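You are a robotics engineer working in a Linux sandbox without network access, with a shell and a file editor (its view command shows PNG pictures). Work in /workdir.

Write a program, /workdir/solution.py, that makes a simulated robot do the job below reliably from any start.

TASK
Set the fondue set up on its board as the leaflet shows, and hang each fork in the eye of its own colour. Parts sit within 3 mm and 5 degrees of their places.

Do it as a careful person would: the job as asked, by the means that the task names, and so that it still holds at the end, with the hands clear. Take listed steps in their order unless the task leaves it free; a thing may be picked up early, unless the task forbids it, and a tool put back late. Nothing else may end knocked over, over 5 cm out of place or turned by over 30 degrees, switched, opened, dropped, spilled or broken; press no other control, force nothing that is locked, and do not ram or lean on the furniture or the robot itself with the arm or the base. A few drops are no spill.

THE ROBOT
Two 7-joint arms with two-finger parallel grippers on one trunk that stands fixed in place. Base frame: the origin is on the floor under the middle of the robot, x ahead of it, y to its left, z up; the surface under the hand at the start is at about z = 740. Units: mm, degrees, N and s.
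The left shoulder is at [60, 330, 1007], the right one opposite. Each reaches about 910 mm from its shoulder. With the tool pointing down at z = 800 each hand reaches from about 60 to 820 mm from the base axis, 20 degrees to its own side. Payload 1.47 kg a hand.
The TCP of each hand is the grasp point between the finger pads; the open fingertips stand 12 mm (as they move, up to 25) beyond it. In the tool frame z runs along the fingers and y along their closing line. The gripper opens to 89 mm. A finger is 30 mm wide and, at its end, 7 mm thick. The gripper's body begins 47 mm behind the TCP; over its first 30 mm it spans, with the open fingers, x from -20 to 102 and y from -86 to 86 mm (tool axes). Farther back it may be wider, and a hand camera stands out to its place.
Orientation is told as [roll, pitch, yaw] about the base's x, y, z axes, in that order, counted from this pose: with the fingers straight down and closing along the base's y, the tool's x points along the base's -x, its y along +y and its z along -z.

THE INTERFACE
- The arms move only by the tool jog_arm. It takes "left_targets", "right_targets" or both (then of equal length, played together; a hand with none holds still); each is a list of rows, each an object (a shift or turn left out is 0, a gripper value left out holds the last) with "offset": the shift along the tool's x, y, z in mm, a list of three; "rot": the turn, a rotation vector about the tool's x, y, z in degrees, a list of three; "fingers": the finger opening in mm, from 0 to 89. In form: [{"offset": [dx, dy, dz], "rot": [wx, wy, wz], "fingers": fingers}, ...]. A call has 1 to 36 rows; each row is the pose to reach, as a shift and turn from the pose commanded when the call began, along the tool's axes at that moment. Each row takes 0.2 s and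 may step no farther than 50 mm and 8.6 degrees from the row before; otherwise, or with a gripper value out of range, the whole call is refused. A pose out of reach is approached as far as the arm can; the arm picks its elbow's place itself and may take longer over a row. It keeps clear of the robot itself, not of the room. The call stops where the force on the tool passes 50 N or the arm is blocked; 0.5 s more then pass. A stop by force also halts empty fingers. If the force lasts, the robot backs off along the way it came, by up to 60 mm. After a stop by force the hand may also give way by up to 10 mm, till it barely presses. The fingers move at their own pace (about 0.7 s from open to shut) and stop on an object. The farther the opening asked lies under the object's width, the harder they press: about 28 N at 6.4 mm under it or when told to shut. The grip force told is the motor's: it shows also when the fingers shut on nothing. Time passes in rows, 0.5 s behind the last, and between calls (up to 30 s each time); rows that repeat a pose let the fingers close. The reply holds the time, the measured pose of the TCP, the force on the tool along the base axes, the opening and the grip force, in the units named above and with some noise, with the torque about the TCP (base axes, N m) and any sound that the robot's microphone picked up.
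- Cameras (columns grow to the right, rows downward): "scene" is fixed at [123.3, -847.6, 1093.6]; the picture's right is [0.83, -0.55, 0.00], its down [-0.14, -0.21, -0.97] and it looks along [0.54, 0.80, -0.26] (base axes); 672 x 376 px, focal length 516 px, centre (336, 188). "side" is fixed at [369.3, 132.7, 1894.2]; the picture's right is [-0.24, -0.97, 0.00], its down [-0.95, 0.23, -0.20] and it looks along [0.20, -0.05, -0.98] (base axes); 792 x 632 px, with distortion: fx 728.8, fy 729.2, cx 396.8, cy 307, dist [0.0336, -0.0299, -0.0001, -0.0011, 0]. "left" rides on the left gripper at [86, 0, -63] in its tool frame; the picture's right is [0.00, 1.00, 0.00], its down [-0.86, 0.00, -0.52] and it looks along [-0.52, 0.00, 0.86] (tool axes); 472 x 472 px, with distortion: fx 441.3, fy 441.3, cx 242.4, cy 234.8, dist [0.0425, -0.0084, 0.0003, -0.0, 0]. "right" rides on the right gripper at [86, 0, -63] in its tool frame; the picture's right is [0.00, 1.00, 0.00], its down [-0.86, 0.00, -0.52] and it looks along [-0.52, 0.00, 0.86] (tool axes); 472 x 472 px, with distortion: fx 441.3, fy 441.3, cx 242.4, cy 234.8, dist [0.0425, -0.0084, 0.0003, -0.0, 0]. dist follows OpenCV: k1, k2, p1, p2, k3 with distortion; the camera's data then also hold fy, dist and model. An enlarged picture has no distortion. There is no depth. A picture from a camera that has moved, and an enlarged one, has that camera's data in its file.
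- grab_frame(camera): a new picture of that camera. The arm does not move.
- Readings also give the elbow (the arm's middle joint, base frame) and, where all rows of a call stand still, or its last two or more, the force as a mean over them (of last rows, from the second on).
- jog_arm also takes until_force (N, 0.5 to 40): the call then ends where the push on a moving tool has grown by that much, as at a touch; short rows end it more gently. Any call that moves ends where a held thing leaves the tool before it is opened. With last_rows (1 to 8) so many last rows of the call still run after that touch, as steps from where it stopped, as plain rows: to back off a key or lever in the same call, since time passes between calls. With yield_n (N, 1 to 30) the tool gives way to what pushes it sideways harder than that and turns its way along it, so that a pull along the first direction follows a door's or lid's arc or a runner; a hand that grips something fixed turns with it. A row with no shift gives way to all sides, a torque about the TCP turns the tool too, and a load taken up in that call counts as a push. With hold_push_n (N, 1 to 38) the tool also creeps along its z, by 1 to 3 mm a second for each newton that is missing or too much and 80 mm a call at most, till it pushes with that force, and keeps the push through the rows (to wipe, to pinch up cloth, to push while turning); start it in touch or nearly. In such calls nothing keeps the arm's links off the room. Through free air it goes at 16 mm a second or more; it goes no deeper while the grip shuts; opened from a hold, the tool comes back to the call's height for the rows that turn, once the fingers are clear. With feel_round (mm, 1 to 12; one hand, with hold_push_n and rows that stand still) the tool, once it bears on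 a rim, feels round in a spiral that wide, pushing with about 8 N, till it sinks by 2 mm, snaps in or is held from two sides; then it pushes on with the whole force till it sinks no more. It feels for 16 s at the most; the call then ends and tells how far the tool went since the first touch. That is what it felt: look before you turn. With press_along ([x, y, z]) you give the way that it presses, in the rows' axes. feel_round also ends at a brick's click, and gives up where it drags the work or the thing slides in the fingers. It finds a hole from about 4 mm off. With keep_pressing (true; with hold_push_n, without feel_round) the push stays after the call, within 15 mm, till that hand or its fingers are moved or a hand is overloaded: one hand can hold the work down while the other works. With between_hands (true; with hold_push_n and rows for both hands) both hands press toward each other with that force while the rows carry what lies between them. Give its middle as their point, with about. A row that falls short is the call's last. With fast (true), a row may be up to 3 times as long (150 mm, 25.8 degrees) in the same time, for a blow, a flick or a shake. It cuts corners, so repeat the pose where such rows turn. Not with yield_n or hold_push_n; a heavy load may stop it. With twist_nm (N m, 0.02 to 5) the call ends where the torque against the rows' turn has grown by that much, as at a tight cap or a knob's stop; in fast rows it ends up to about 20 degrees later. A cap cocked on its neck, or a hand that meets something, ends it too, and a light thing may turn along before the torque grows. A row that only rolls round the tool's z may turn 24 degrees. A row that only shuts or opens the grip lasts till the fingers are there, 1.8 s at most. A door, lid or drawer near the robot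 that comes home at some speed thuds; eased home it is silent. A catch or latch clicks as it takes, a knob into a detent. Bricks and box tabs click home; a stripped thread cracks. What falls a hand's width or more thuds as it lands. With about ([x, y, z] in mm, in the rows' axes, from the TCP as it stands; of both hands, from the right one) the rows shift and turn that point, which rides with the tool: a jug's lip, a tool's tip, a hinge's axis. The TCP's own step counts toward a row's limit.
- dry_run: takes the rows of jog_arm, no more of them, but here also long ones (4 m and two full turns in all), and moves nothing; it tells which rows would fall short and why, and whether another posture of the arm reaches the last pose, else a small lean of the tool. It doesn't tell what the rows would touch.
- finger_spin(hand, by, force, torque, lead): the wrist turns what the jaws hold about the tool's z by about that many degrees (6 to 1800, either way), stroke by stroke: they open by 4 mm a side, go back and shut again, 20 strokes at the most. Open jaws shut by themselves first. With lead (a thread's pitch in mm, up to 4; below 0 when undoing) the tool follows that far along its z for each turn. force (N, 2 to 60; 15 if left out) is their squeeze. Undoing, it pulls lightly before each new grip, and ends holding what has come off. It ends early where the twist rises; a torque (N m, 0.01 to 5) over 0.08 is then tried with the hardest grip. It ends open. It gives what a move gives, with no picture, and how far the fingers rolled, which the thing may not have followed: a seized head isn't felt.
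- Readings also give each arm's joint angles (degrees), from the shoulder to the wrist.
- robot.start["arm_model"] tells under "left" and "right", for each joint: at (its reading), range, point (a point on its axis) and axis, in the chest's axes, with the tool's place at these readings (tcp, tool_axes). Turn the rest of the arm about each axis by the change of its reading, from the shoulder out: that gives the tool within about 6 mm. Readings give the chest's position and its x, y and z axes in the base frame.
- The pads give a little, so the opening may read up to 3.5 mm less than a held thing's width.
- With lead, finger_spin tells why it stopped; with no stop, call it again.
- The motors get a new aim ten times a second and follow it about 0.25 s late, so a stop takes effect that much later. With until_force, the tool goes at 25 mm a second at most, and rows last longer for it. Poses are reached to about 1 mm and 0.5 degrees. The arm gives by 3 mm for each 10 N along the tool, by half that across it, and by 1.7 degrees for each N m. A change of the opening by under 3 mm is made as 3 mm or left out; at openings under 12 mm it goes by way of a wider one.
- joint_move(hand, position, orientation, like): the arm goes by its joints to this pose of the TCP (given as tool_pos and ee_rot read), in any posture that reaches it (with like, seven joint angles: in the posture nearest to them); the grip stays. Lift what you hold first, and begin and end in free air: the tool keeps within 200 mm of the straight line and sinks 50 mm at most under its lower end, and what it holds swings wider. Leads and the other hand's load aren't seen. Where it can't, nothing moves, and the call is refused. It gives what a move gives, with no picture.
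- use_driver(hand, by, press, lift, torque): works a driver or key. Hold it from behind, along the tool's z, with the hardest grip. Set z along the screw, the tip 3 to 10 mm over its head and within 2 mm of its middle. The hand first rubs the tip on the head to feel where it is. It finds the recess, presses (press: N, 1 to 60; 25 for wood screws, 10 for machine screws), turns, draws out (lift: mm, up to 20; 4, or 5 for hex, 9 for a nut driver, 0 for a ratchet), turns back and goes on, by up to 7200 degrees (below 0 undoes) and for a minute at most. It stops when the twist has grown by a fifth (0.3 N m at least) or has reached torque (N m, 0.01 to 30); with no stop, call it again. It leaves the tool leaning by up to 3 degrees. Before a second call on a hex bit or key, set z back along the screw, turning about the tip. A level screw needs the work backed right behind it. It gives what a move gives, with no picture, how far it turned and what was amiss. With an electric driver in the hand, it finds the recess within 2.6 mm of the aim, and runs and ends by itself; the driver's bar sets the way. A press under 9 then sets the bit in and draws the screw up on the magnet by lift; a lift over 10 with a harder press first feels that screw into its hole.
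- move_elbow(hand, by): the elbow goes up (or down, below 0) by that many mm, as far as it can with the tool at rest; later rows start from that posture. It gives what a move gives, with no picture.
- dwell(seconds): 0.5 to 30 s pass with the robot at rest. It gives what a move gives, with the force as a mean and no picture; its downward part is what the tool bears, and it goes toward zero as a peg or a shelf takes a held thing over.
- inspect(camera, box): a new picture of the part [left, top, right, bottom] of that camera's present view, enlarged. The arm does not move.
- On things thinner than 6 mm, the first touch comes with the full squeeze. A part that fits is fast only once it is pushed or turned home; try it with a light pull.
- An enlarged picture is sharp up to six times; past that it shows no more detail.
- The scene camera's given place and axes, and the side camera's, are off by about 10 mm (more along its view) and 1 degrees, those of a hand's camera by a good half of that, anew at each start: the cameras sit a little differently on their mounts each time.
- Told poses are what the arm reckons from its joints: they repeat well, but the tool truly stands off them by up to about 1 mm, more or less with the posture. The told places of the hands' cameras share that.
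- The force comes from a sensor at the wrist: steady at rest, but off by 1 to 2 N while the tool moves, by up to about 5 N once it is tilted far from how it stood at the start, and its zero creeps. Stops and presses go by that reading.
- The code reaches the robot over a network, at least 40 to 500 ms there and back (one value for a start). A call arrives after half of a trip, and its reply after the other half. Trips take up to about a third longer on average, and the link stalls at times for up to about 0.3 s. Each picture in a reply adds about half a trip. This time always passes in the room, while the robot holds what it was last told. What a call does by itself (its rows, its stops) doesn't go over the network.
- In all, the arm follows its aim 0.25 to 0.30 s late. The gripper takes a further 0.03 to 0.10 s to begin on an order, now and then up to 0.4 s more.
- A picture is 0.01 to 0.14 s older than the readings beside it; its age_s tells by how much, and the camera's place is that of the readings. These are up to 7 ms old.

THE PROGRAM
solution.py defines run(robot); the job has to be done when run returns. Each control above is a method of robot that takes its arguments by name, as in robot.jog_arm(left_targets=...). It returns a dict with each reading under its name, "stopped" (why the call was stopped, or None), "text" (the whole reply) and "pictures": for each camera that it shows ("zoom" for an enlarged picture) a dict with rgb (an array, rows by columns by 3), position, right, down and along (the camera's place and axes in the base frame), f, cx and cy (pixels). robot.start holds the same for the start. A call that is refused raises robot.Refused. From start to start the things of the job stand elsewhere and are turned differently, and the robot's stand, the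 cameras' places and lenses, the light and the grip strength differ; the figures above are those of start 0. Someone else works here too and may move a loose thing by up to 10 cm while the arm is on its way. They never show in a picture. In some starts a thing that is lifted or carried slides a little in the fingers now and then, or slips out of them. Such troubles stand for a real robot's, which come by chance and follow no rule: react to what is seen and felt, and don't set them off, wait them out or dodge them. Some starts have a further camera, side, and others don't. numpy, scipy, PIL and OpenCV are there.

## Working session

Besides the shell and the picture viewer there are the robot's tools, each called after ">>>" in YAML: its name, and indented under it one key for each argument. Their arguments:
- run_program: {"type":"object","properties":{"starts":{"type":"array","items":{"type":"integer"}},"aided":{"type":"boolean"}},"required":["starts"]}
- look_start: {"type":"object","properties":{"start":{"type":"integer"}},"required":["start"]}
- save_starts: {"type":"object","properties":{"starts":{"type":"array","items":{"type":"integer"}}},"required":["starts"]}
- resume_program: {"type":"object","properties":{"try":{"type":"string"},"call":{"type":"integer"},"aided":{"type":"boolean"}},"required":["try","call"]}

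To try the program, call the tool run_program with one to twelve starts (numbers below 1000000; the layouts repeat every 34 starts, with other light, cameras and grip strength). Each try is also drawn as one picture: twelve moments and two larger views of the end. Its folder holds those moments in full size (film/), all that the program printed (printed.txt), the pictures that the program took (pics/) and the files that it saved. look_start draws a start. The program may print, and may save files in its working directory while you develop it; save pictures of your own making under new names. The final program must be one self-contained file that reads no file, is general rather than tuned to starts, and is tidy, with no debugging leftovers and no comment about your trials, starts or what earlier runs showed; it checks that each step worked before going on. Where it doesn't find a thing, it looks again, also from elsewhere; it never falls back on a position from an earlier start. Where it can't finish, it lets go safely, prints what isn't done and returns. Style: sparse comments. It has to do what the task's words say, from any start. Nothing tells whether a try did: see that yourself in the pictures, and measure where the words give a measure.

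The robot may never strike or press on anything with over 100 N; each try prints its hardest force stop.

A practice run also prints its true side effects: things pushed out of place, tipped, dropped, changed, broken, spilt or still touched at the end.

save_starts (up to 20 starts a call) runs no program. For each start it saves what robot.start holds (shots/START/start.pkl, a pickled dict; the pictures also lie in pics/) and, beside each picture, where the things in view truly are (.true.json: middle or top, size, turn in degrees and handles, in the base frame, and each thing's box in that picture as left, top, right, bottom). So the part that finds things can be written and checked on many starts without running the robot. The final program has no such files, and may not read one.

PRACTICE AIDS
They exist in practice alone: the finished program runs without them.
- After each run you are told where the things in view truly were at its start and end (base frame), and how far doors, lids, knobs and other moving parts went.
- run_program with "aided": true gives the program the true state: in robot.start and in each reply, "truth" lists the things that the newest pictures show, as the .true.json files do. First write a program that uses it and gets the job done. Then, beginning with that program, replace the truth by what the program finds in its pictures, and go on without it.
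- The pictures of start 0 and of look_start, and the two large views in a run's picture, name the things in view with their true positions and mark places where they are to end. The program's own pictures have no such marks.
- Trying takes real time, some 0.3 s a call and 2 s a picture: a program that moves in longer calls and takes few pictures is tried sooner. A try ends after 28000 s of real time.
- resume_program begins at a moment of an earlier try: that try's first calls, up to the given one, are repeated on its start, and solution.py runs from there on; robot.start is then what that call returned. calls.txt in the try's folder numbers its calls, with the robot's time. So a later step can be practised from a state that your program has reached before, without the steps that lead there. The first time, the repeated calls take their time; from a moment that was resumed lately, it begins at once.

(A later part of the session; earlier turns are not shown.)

```bash
cd /workdir && ls && ls src dev runs && cat build.sh && wc -l src/* && cat src/a_base.py src/b_arm.py
```

```text
build.sh
dev
pics
runs
shots
solution.py
src
start0
dev:
cal_009_start30.pkl
cal_011_start2.pkl
cal_011_start22.pkl
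cal_011_start3.pkl
cal_011_start4.pkl
cal_011_start6.pkl
cal_011_start8.pkl
g0.py
g1.npy
g1.py
g2.py
g3.py
hook.py
kin0.py
kin1.py
leaf.py
lg.py
m.png
m1.png
mont.py
o1.txt
o2.txt
s1.py
s2.py
s3.py
s4.py
s5.py
s6.py
showlog.py
src_v1
t6.py
t7.py
t8.py
t9.py
v0.py
v1.py
v10.py
v11.py
v12.py
v13.py
v14.py
v15.py
v16.py
v17.py
v18.py
v19.py
v2.py
v3.py
v4.py
v5.py
v6.py
v7.py
v8.out
v8.py
v9.py
vt.py
w1.py
x1.py
x2.py
x3.py
x4.py
x5.py
x6.py
xbase.py

runs:
003_start30
004_start1
005_start1
006_start1
007_start1
008_start5
009_start30
010_start1
011_start2
011_start22
011_start3
011_start4
011_start6
011_start8
012_start40
012_start43
013_start40
014_start44
014_start45
014_start46
014_start47
014_start48
014_start49
014_start50
014_start51
015_start51

src:
a_base.py
b_arm.py
c_vision.py
d_shapes.py
e_things.py
f_job.py
#!/bin/bash
cd /workdir; cat src/a_base.py src/b_arm.py src/c_vision.py src/d_shapes.py src/e_things.py src/f_job.py > solution.py
[ "$1" = dev ] && cat dev/hook.py >> solution.py
python -c "import solution"
  122 src/a_base.py
  342 src/b_arm.py
  421 src/c_vision.py
  104 src/d_shapes.py
  152 src/e_things.py
  574 src/f_job.py
 1715 total
"""Sets up the fondue set on its board and hangs each fork in the eye of its colour.

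Lengths are in mm and angles in degrees. Poses are 4 x 4 matrices in the base frame.
"""
import itertools
from contextlib import suppress
from dataclasses import dataclass, field, replace
from functools import cached_property

import cv2
import numpy as np
from scipy.optimize import least_squares
from scipy.spatial.transform import Rotation

TABLE = 740.0


class Setback(Exception):
    """A step did not work; it may be tried again."""


# ---------------------------------------------------------------- poses

def frame(position=(0, 0, 0), rotation=None):
    pose = np.eye(4)
    pose[:3, 3] = position
    if rotation is not None:
        pose[:3, :3] = rotation
    return pose


def shift(x=0.0, y=0.0, z=0.0):
    return frame((x, y, z))


def turn(axis, angle):
    c, s = np.cos(np.radians(angle)), np.sin(np.radians(angle))
    i, j = {"x": (1, 2), "y": (2, 0), "z": (0, 1)}[axis]
    pose = np.eye(4)
    pose[i, i], pose[i, j], pose[j, i], pose[j, j] = c, -s, s, c
    return pose


def nudge(sixes):
    """The pose for a shift and a rotation vector, or a stack of poses for a stack of them."""
    poses = np.tile(np.eye(4), sixes.shape[:-1] + (1, 1))
    poses[..., :3, :3] = Rotation.from_rotvec(sixes[..., 3:], degrees=True).as_matrix()
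    poses[..., :3, 3] = sixes[..., :3]
    return poses


def as_six(pose):
    return np.r_[pose[:3, 3], Rotation.from_matrix(pose[:3, :3]).as_rotvec(degrees=True)]


def standing(x, y, z, yaw=0.0):
    return shift(x, y, z) @ turn("z", yaw)


def pointing(bearing, tilt):
    """Fingers down, then tilted towards the bearing; the camera is on that side."""
    return turn("z", bearing) @ turn("y", -tilt) @ turn("x", 180)


def at_height(pose, z):
    return shift(z=z - pose[2, 3]) @ pose


def inverse(pose):
    return np.linalg.inv(pose)


def apply(pose, points):
    return np.asarray(points, float) @ np.swapaxes(pose[..., :3, :3], -1, -2) + pose[..., None, :3, 3]


def yaw_of(pose):
    return np.degrees(np.arctan2(-pose[0, 1], pose[1, 1]))


def lean_of(pose):
    return np.degrees(np.arccos(np.clip(pose[2, 2], -1, 1)))


def unrolled(pose):
    """The pose turned about its own z so that its x points as far up as it can."""
    return pose @ turn("z", np.degrees(np.arctan2(pose[2, 1], pose[2, 0])))


def wrap(angle, period=360.0):
    return (angle + period / 2) % period - period / 2


def length(vectors):
    return np.linalg.norm(vectors, axis=-1)


def unit(vectors):
    return vectors / (length(vectors)[..., None] + 1e-9)


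def apart(a, b):
    six = as_six(inverse(a) @ b)
    return length(six[:3]), length(six[3:])


def offset(a, b):
    """Level distance between two poses."""
    return length(a[:2, 3] - b[:2, 3])


def between(a, b, shares):
    """Poses on the straight way from a to b; both may be stacks of poses."""
    shares = np.asarray(shares, float)[:, None]
    spin = Rotation.from_matrix(np.swapaxes(a[..., :3, :3], -1, -2) @ b[..., :3, :3]).as_rotvec()
    spins = spin[..., None, :] * shares
    poses = np.zeros(spins.shape[:-1] + (4, 4))
    turns = Rotation.from_rotvec(spins.reshape(-1, 3)).as_matrix().reshape(spins.shape + (3,))
    poses[..., :3, :3] = a[..., None, :3, :3] @ turns
    poses[..., 3] = a[..., None, :, 3] + (b - a)[..., None, :, 3] * shares
    return poses


# ---------------------------------------------------------------- arms

FINGERS_DOWN = np.diag([-1.0, 1.0, -1.0])
AMPLE = 30.0  # a margin beyond this earns a plan nothing more
FINGER_BALLS = 12


def fingertip(opening):
    """How far the fingertips stand beyond the TCP."""
    return np.interp(opening, (0, 12, 30, 47, 60, 75, 89), (24.1, 24.8, 24.4, 23.1, 20.8, 17.1, 12.4))


def tool_balls(opening):
    """Balls (x, y, z, radius) that cover the gripper; the fingers' come first."""
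    tip, half = fingertip(opening), opening / 2
    finger = ((11.5, 3.5, 4, 4), (8, 7, 21, 8), (6, 11, 42, 11))
    balls = [(i * x, j * (half + y), tip - z, r) for x, y, z, r in finger for i in (1, -1) for j in (1, -1)]
    balls += [(0, j * (30 + 0.42 * opening), -62, 21) for j in (1, -1)]
    balls += [(0, 0, -68, 22), (0, 28, -105, 38), (0, -28, -105, 38), (-42, 0, -100, 30),
              (88, 0, -66, 22), (56, 0, -98, 16), (0, 0, -165, 48), (0, 0, -240, 52)]
    return np.array(balls)


def prism(pose, top, radius=0.0, half=(0.0, 0.0), lean=0.0):
    """An obstacle that rises from the table: a rounded rectangle, which may lean along its x."""
    return np.array([pose[0, 3], pose[1, 3], np.radians(yaw_of(pose)), *half, radius, top, lean])


def rod(a, b, radius, top):
    way = (b - a)[:2]
    return np.array([*(a + b)[:2] / 2, np.arctan2(way[1], way[0]), length(way) / 2, 0, radius, top, 0])


def room_gaps(centres, radii, obstacles):
    x, y, z = np.moveaxis(centres.astype(np.float32), -1, 0)
    gaps = np.full(x.shape, 500, np.float32)
    for cx, cy, yaw, half_x, half_y, radius, top, lean in np.float32(obstacles):
        c, s, dx, dy = np.cos(yaw), np.sin(yaw), x - cx, y - cy
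        u = np.abs(c * dx + s * dy - lean * (np.minimum(z, top) - TABLE)) - half_x
        v = np.abs(c * dy - s * dx) - half_y
        side = np.hypot(np.maximum(u, 0), np.maximum(v, 0)) - radius
        gaps = np.minimum(gaps, np.hypot(np.maximum(side, 0), np.maximum(z - top, 0)))
    return gaps - radii


def tool_gap(poses, opening, obstacles):
    """Clearance of the gripper. The fingers are meant to come near things, and so count less."""
    balls = tool_balls(opening)
    centres = apply(poses, balls[:, :3])
    gaps = room_gaps(centres, balls[:, 3], obstacles)
    body = np.minimum(gaps, centres[..., 2] - balls[:, 3] - TABLE)[..., FINGER_BALLS:]
    return np.minimum(4 * gaps[..., :FINGER_BALLS].min(-1), 1.5 * body.min(-1))


def segment_gaps(points, a, b):
    along = np.clip(((points - a) * (b - a)).sum(-1) / ((b - a) ** 2).sum(-1), 0, 1)
    return length(points - a - along[..., None] * (b - a))


class Chain:
    """The joints of one arm; every method takes a batch of postures (radians)."""

    def __init__(self, model, chest):
        self.zero = np.radians(model["at"])
        self.low, self.high = np.radians(model["range"]).T
        self.points = apply(chest, model["point"])
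        self.axes = unit(np.array(model["axis"]) @ chest[:3, :3].T)
        self.tool = chest @ frame(model["tcp"], Rotation.from_matrix(np.transpose(model["tool_axes"])).as_matrix())
        self.skews = [np.cross(np.eye(3), axis) for axis in self.axes]

    def forward(self, q):
        spin, move = np.tile(np.eye(3), (len(q), 1, 1)), np.zeros((len(q), 3))
        axes, joints = np.zeros((2, len(q), 7, 3))
        for i, skew in enumerate(self.skews):
            axes[:, i], joints[:, i] = spin @ self.axes[i], spin @ self.points[i] + move
            angle = (q[:, i] - self.zero[i])[:, None, None]
            spin = spin @ (np.eye(3) + np.sin(angle) * skew + (1 - np.cos(angle)) * (skew @ skew))
            move = joints[:, i] - spin @ self.points[i]
        poses = np.tile(np.eye(4), (len(q), 1, 1))
        poses[:, :3, :3], poses[:, :3, 3] = spin @ self.tool[:3, :3], spin @ self.tool[:3, 3] + move
        jacobians = np.concatenate([np.cross(axes, poses[:, None, :3, 3] - joints) / 1000, axes], 2)
        return poses, np.swapaxes(jacobians, 1, 2), joints

    def solve(self, q, goals, steps):
        """Least joint motion towards the goals, which is also how the arm follows rows."""
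        for _ in range(steps):
            poses, jac, _ = self.forward(q)
            spins = goals[..., :3, :3] @ np.swapaxes(poses[:, :3, :3], 1, 2)
            error = np.c_[(goals[..., :3, 3] - poses[:, :3, 3]) / 1000, Rotation.from_matrix(spins).as_rotvec()]
            back = np.swapaxes(jac, 1, 2)
            step = (back @ np.linalg.solve(jac @ back + 1e-5 * np.eye(6), error[..., None]))[..., 0]
            q = np.clip(q + step / np.maximum(1, np.abs(step).max(1, keepdims=True) / 0.5), self.low, self.high)
        return q, length(error) < 2e-3

    def limb_balls(self, joints):
        elbow, wrist = joints[:, 3:4], joints[:, 4:5]
        shares = np.array([0, 0.3, 0.55, 0.8, 1])[:, None]
        return elbow + (wrist - elbow) * shares, np.array([62, 70, 60, 45, 50.0])

    def own_gap(self, poses, joints, balls):
        """Clearance of the wrist, the gripper and its load from the rest of this arm."""
        limbs, radii = self.limb_balls(joints)
        centres = np.concatenate([apply(poses, balls[:, :3]), limbs[:, 3:]], 1)
        radii = np.r_[balls[:, 3], radii[3:]]
        shoulder = joints[:, :1]
        foot = segment_gaps(centres, shoulder - (0, 0, 300), shoulder) - radii - 68
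        upper = segment_gaps(centres, shoulder, joints[:, 2:3]) - radii - 55
        fore = segment_gaps(centres, joints[:, 3:4], joints[:, 4:5]) - radii - 42
        fore = fore[:, :-2][:, balls[:, 2] > -150]
        return np.minimum(np.minimum(foot, upper).min(1), fore.min(1))

    def margin(self, q, opening, obstacles):
        poses, jac, joints = self.forward(q)
        limits = np.degrees(np.minimum(q - self.low, self.high - q).min(1))
        ease = np.sqrt(np.abs(np.linalg.eigvalsh(jac @ np.swapaxes(jac, 1, 2))[:, 0]))
        limbs, radii = self.limb_balls(joints)
        room = room_gaps(limbs, radii, obstacles).min(1)
        above = (limbs[..., 2] - radii).min(1) - TABLE - 80
        own = self.own_gap(poses, joints, tool_balls(opening))
        return np.min([2.5 * limits, 450 * ease, room - 10, above, own], 0)


@dataclass
class Plan:
    hand: "Hand"
    choice: object
    posture: np.ndarray
    margin: float = 0.0
    score: float = 0.0


class Hand:
    """One arm with its gripper and camera."""

    def __init__(self, robot, readings, name):
        self.robot, self.readings, self.name = robot, readings, name
        self.side = 1 if name == "left" else -1
        chest = frame(readings["chest position"], np.transpose(readings["chest axes"]))
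        self.chain = Chain(readings["arm_model"][name], chest)
        self.shoulder = self.chain.points[0]
        self.aim = self.pose
        self.opening = self.gap
        self.mount = np.eye(4)
        self.balance = np.ones(3, np.float32)
        self.other = None
        self.brink = 0.0  # x of the table's front edge; loads stay beyond it

    @property
    def pose(self):
        spin = Rotation.from_euler("xyz", self.readings[f"{self.name}_ee_rot"], degrees=True).as_matrix()
        return frame(self.readings[f"{self.name}_tool_pos"], spin @ FINGERS_DOWN)

    @property
    def posture(self):
        return np.radians(self.readings[f"{self.name}_joint angles"])

    @property
    def gap(self):
        return self.readings[f"{self.name}_finger_gap"]

    @property
    def force(self):
        return np.array(self.readings[f"{self.name}_contact_force"])

    def bearing(self, pose):
        return np.degrees(np.arctan2(pose[1, 3] - self.shoulder[1], pose[0, 3] - self.shoulder[0]))

    def call(self, control, **arguments):
        try:
            reply = getattr(self.robot, control)(**arguments)
        except self.robot.Refused as refusal:
            raise Setback(f"{control} was refused: {refusal}") from None
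        self.readings.update({key: value for key, value in reply.items() if key.startswith(("left_", "right_"))})
        return reply

    def follow(self, poses, **options):
        """Runs through the poses; gives why it stopped, or None."""
        size = 36 if options else 22
        for first in range(0, len(poses), size):
            batch = poses[first:first + size]
            sixes = [as_six(inverse(self.aim) @ pose) for pose in batch]
            rows = [{"offset": six[:3].tolist(), "rot": six[3:].tolist()} for six in sixes]
            stopped = self.call("jog_arm", **{f"{self.name}_targets": rows}, **options)["stopped"]
            self.aim = batch[-1]
            if stopped:
                self.aim = self.pose
                return stopped
        return None

    def move(self, *goals, pace=40.0):
        """Straight moves through free air."""
        poses = [self.aim]
        for goal in goals:
            distance, angle = apart(poses[-1], goal)
            count = int(1.3 * max(distance / pace, angle / min(8, pace / 4))) + 1
            shares = np.arange(1, count + 1) / count
            poses += list(between(poses[-1], goal, shares - 0.045 * np.sin(2 * np.pi * shares)))
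        stopped = self.follow(poses[1:] + [poses[-1]] * 2)
        distance, angle = apart(self.pose, goals[-1])
        if stopped or distance > 6 or angle > 3:
            self.aim = self.pose
            raise Setback(stopped or f"the {self.name} hand fell short by {distance:.0f} mm and {angle:.0f} degrees")
        self.aim = between(self.aim, self.pose, [0.3])[0]

    def feel(self, goal, force, pace=2.0):
        """A slow straight move that ends at a touch; tells whether it touched."""
        distance, angle = apart(self.aim, goal)
        count = int(max(distance / pace, angle / 2)) + 1
        poses = list(between(self.aim, goal, np.arange(1, count + 1) / count))
        return self.follow(poses + [goal] * 2, until_force=force) is not None

    def look(self, box=None):
        if box is None:
            return View(self.call("grab_frame", camera=self.name)["pictures"][self.name], self)
        return View(self.call("inspect", camera=self.name, box=box)["pictures"]["zoom"], self)

    def fingers(self, opening):
        self.opening = float(np.clip(opening, 0, 89))
        self.call("jog_arm", **{f"{self.name}_targets": [{"fingers": self.opening}]})

    def seeds(self, goals):
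        """Postures from which to search for each goal: the elbow swung both ways, the wrist both ways."""
        bearings = np.arctan2(goals[:, 1, 3] - self.shoulder[1], goals[:, 0, 3] - self.shoulder[0])
        rolls = bearings - np.arctan2(goals[:, 1, 0], goals[:, 0, 0])
        shapes = [(-0.9 * swing, -0.2, swing, 1.9, flip, 1.1 if flip == 0 else -0.8, flip)
                  for swing in (0, 0.6, -0.6, 1.3, -1.3) for flip in (0, 2.6, -2.6)]
        q = np.tile(shapes, (len(goals), 1, 1))
        q[..., 0] += bearings[:, None]
        q[..., 6] = wrap(q[..., 6] + rolls[:, None], 2 * np.pi)
        return np.concatenate([np.clip(q, self.chain.low, self.chain.high),
                               np.tile(self.posture, (len(goals), 1, 1))], 1)

    def rate(self, paths, opening, obstacles):
        """For each path of poses: the best posture to begin with, and the least margin along it."""
        seeds = self.seeds(paths[:, 0])
        owner = np.repeat(np.arange(len(paths)), seeds.shape[1])
        first, reached = self.chain.solve(seeds.reshape(-1, 7), paths[owner, 0], 16)
        q, margins = first.copy(), np.where(reached, AMPLE, -1.0)
        for step in range(paths.shape[1]):
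            live = margins > 0
            if not live.any():
                break
            q[live], reached = self.chain.solve(q[live], paths[owner[live], step], 4)
            margins[live] = np.minimum(margins[live], np.where(reached, self.chain.margin(q[live], opening, obstacles), -1))
        detour = length(first - self.posture) + 2 * np.abs(first[:, 2]) + np.abs(first[:, 4])
        best = (margins - 0.8 * detour).reshape(len(paths), -1).argmax(1) + np.arange(len(paths)) * seeds.shape[1]
        return first[best], margins[best], 0.8 * detour[best]

    def way_gap(self, q, load, obstacles):
        poses, _, joints = self.chain.forward(q)
        balls = np.vstack([tool_balls(max(self.opening, self.gap)), load])
        limbs, radii = self.chain.limb_balls(joints)
        centres, radii = np.concatenate([apply(poses, balls[:, :3]), limbs], 1), np.r_[balls[:, 3], radii]
        room = np.minimum(room_gaps(centres, radii, obstacles), centres[..., 2] - radii - TABLE - 60)
        headroom = np.maximum(1330 - centres[..., 2], 620 - centres[..., 0]) + 60 - radii
        other = (length(centres[:, :, None] - self.other.balls()[:, :3]) - self.other.balls()[:, 3]).min(2) - radii
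        over = apply(poses, load[:, :3])[..., 0].min(1, initial=1000) - self.brink
        return np.min([*np.min([room, headroom, other], 2), over, self.chain.own_gap(poses, joints, balls) + 20], 0)

    def balls(self):
        poses, _, joints = self.chain.forward(self.posture[None])
        tool, (limbs, radii) = tool_balls(89)[FINGER_BALLS - 4:], self.chain.limb_balls(joints)
        return np.vstack([np.c_[apply(poses[0], tool[:, :3]), tool[:, 3]], np.c_[limbs[0], radii],
                          np.r_[self.shoulder, 80], np.r_[joints[0, :3:2].mean(0), 70]])

    def travel(self, goal, obstacles, load=np.zeros((0, 4))):
        """Goes to a posture by the joints, round the obstacles."""
        start, shares = self.posture, np.linspace(0, 1, 13)[:, None]
        wanted = min(40, self.way_gap(np.array([start, goal]), load, obstacles).min() - 4)
        random = np.random.default_rng(0)
        routes = []
        for spread in (0, 0.25, 0.5, 0.8):
            vias = (start + goal) / 2 + spread * random.normal(size=(90 if spread else 1, 7))
            vias = np.clip(vias, self.chain.low + 0.1, self.chain.high - 0.1)[:, None]
            ways = np.concatenate([start + (vias - start) * shares, vias + (goal - vias) * shares[1:]], 1)
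            gaps = self.way_gap(ways.reshape(-1, 7), load, obstacles).reshape(len(ways), -1).min(1)
            lengths = length(np.diff(ways, axis=1)).sum(1)
            routes += [(min(gap, wanted), -far, way) for gap, far, way in zip(gaps, lengths, ways)]
            gap, _, way = max(routes, key=lambda route: route[:2])
            if gap >= wanted:
                break
        if gap < min(15, wanted):
            raise Setback(f"the {self.name} arm has no free way")
        self.hop(way)

    def hop(self, way):
        poses = self.chain.forward(way)[0]
        line = np.linspace(0, 1, len(way))[:, None]
        straight = np.abs(way - way[0] - (way[-1] - way[0]) * line).max() < 0.03
        bulge = segment_gaps(poses[:, :3, 3], poses[0, :3, 3], poses[-1, :3, 3] + 0.01).max()
        sag = min(poses[0, 2, 3], poses[-1, 2, 3]) - poses[:, 2, 3].min()
        if len(way) < 3 or (straight and bulge < 90 and sag < 25):
            angles = Rotation.from_matrix(poses[-1, :3, :3] @ FINGERS_DOWN).as_euler("xyz", degrees=True)
            try:
                stopped = self.call("joint_move", hand=self.name, position=poses[-1, :3, 3].tolist(),
                                    orientation=angles.tolist(), like=np.degrees(way[-1]).tolist())["stopped"]
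            except Setback:
                if len(way) < 3:
                    return self.move(poses[-1])
            else:
                self.aim = self.pose if stopped else poses[-1]
                if stopped:
                    raise Setback(stopped)
                return
        self.hop(way[:len(way) // 2 + 1])
        self.hop(way[len(way) // 2:])


def worth(margin):
    return np.minimum(margin, AMPLE) - 2 * np.maximum(0, 10 - margin)


def choose(options, steps, opening, obstacles):
    """The best plan among options (cost, hand, choice, key poses); None if none will do."""
    best = None
    for hand in dict.fromkeys(option[1] for option in options):
        own = [option for option in options if option[1] is hand]
        keys = np.array([option[3] for option in own])
        stretch = length(apply(keys, [(0, 0, -247)])[..., 0, :] - hand.shoulder).max(1)
        near = np.flatnonzero(stretch < 712)
        if not len(near):
            continue
        keys = keys[near]
        legs = [between(keys[:, i], keys[:, i + 1], np.arange(1, n + 1) / n) for i, n in enumerate(steps)]
        paths = np.concatenate([keys[:, :1]] + legs, 1)
        around = obstacles + [prism(frame(hand.other.shoulder), hand.other.shoulder[2] + 200, 110)]
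        gaps = tool_gap(paths, opening, around).min(1)
        costs = np.array([own[i][0] for i in near])
        hopes = worth(gaps) + worth((716 - stretch[near]) * 1.2) - costs
        order = [i for i in np.argsort(-hopes, kind="stable") if gaps[i] > 2]
        for first in range(0, min(len(order), 320), 40):
            batch = order[first:first + 40]
            if best and best.score + 6 >= hopes[batch[0]]:
                break
            postures, margins, detours = hand.rate(paths[batch], opening, around)
            for i, posture, margin, detour in zip(batch, postures, margins, detours):
                score = worth(gaps[i]) + worth(margin) - costs[i] - detour
                if margin > 2 and (best is None or score > best.score):
                    best = Plan(hand, own[near[i]][2], posture, min(margin, gaps[i]), score)
    return best
```

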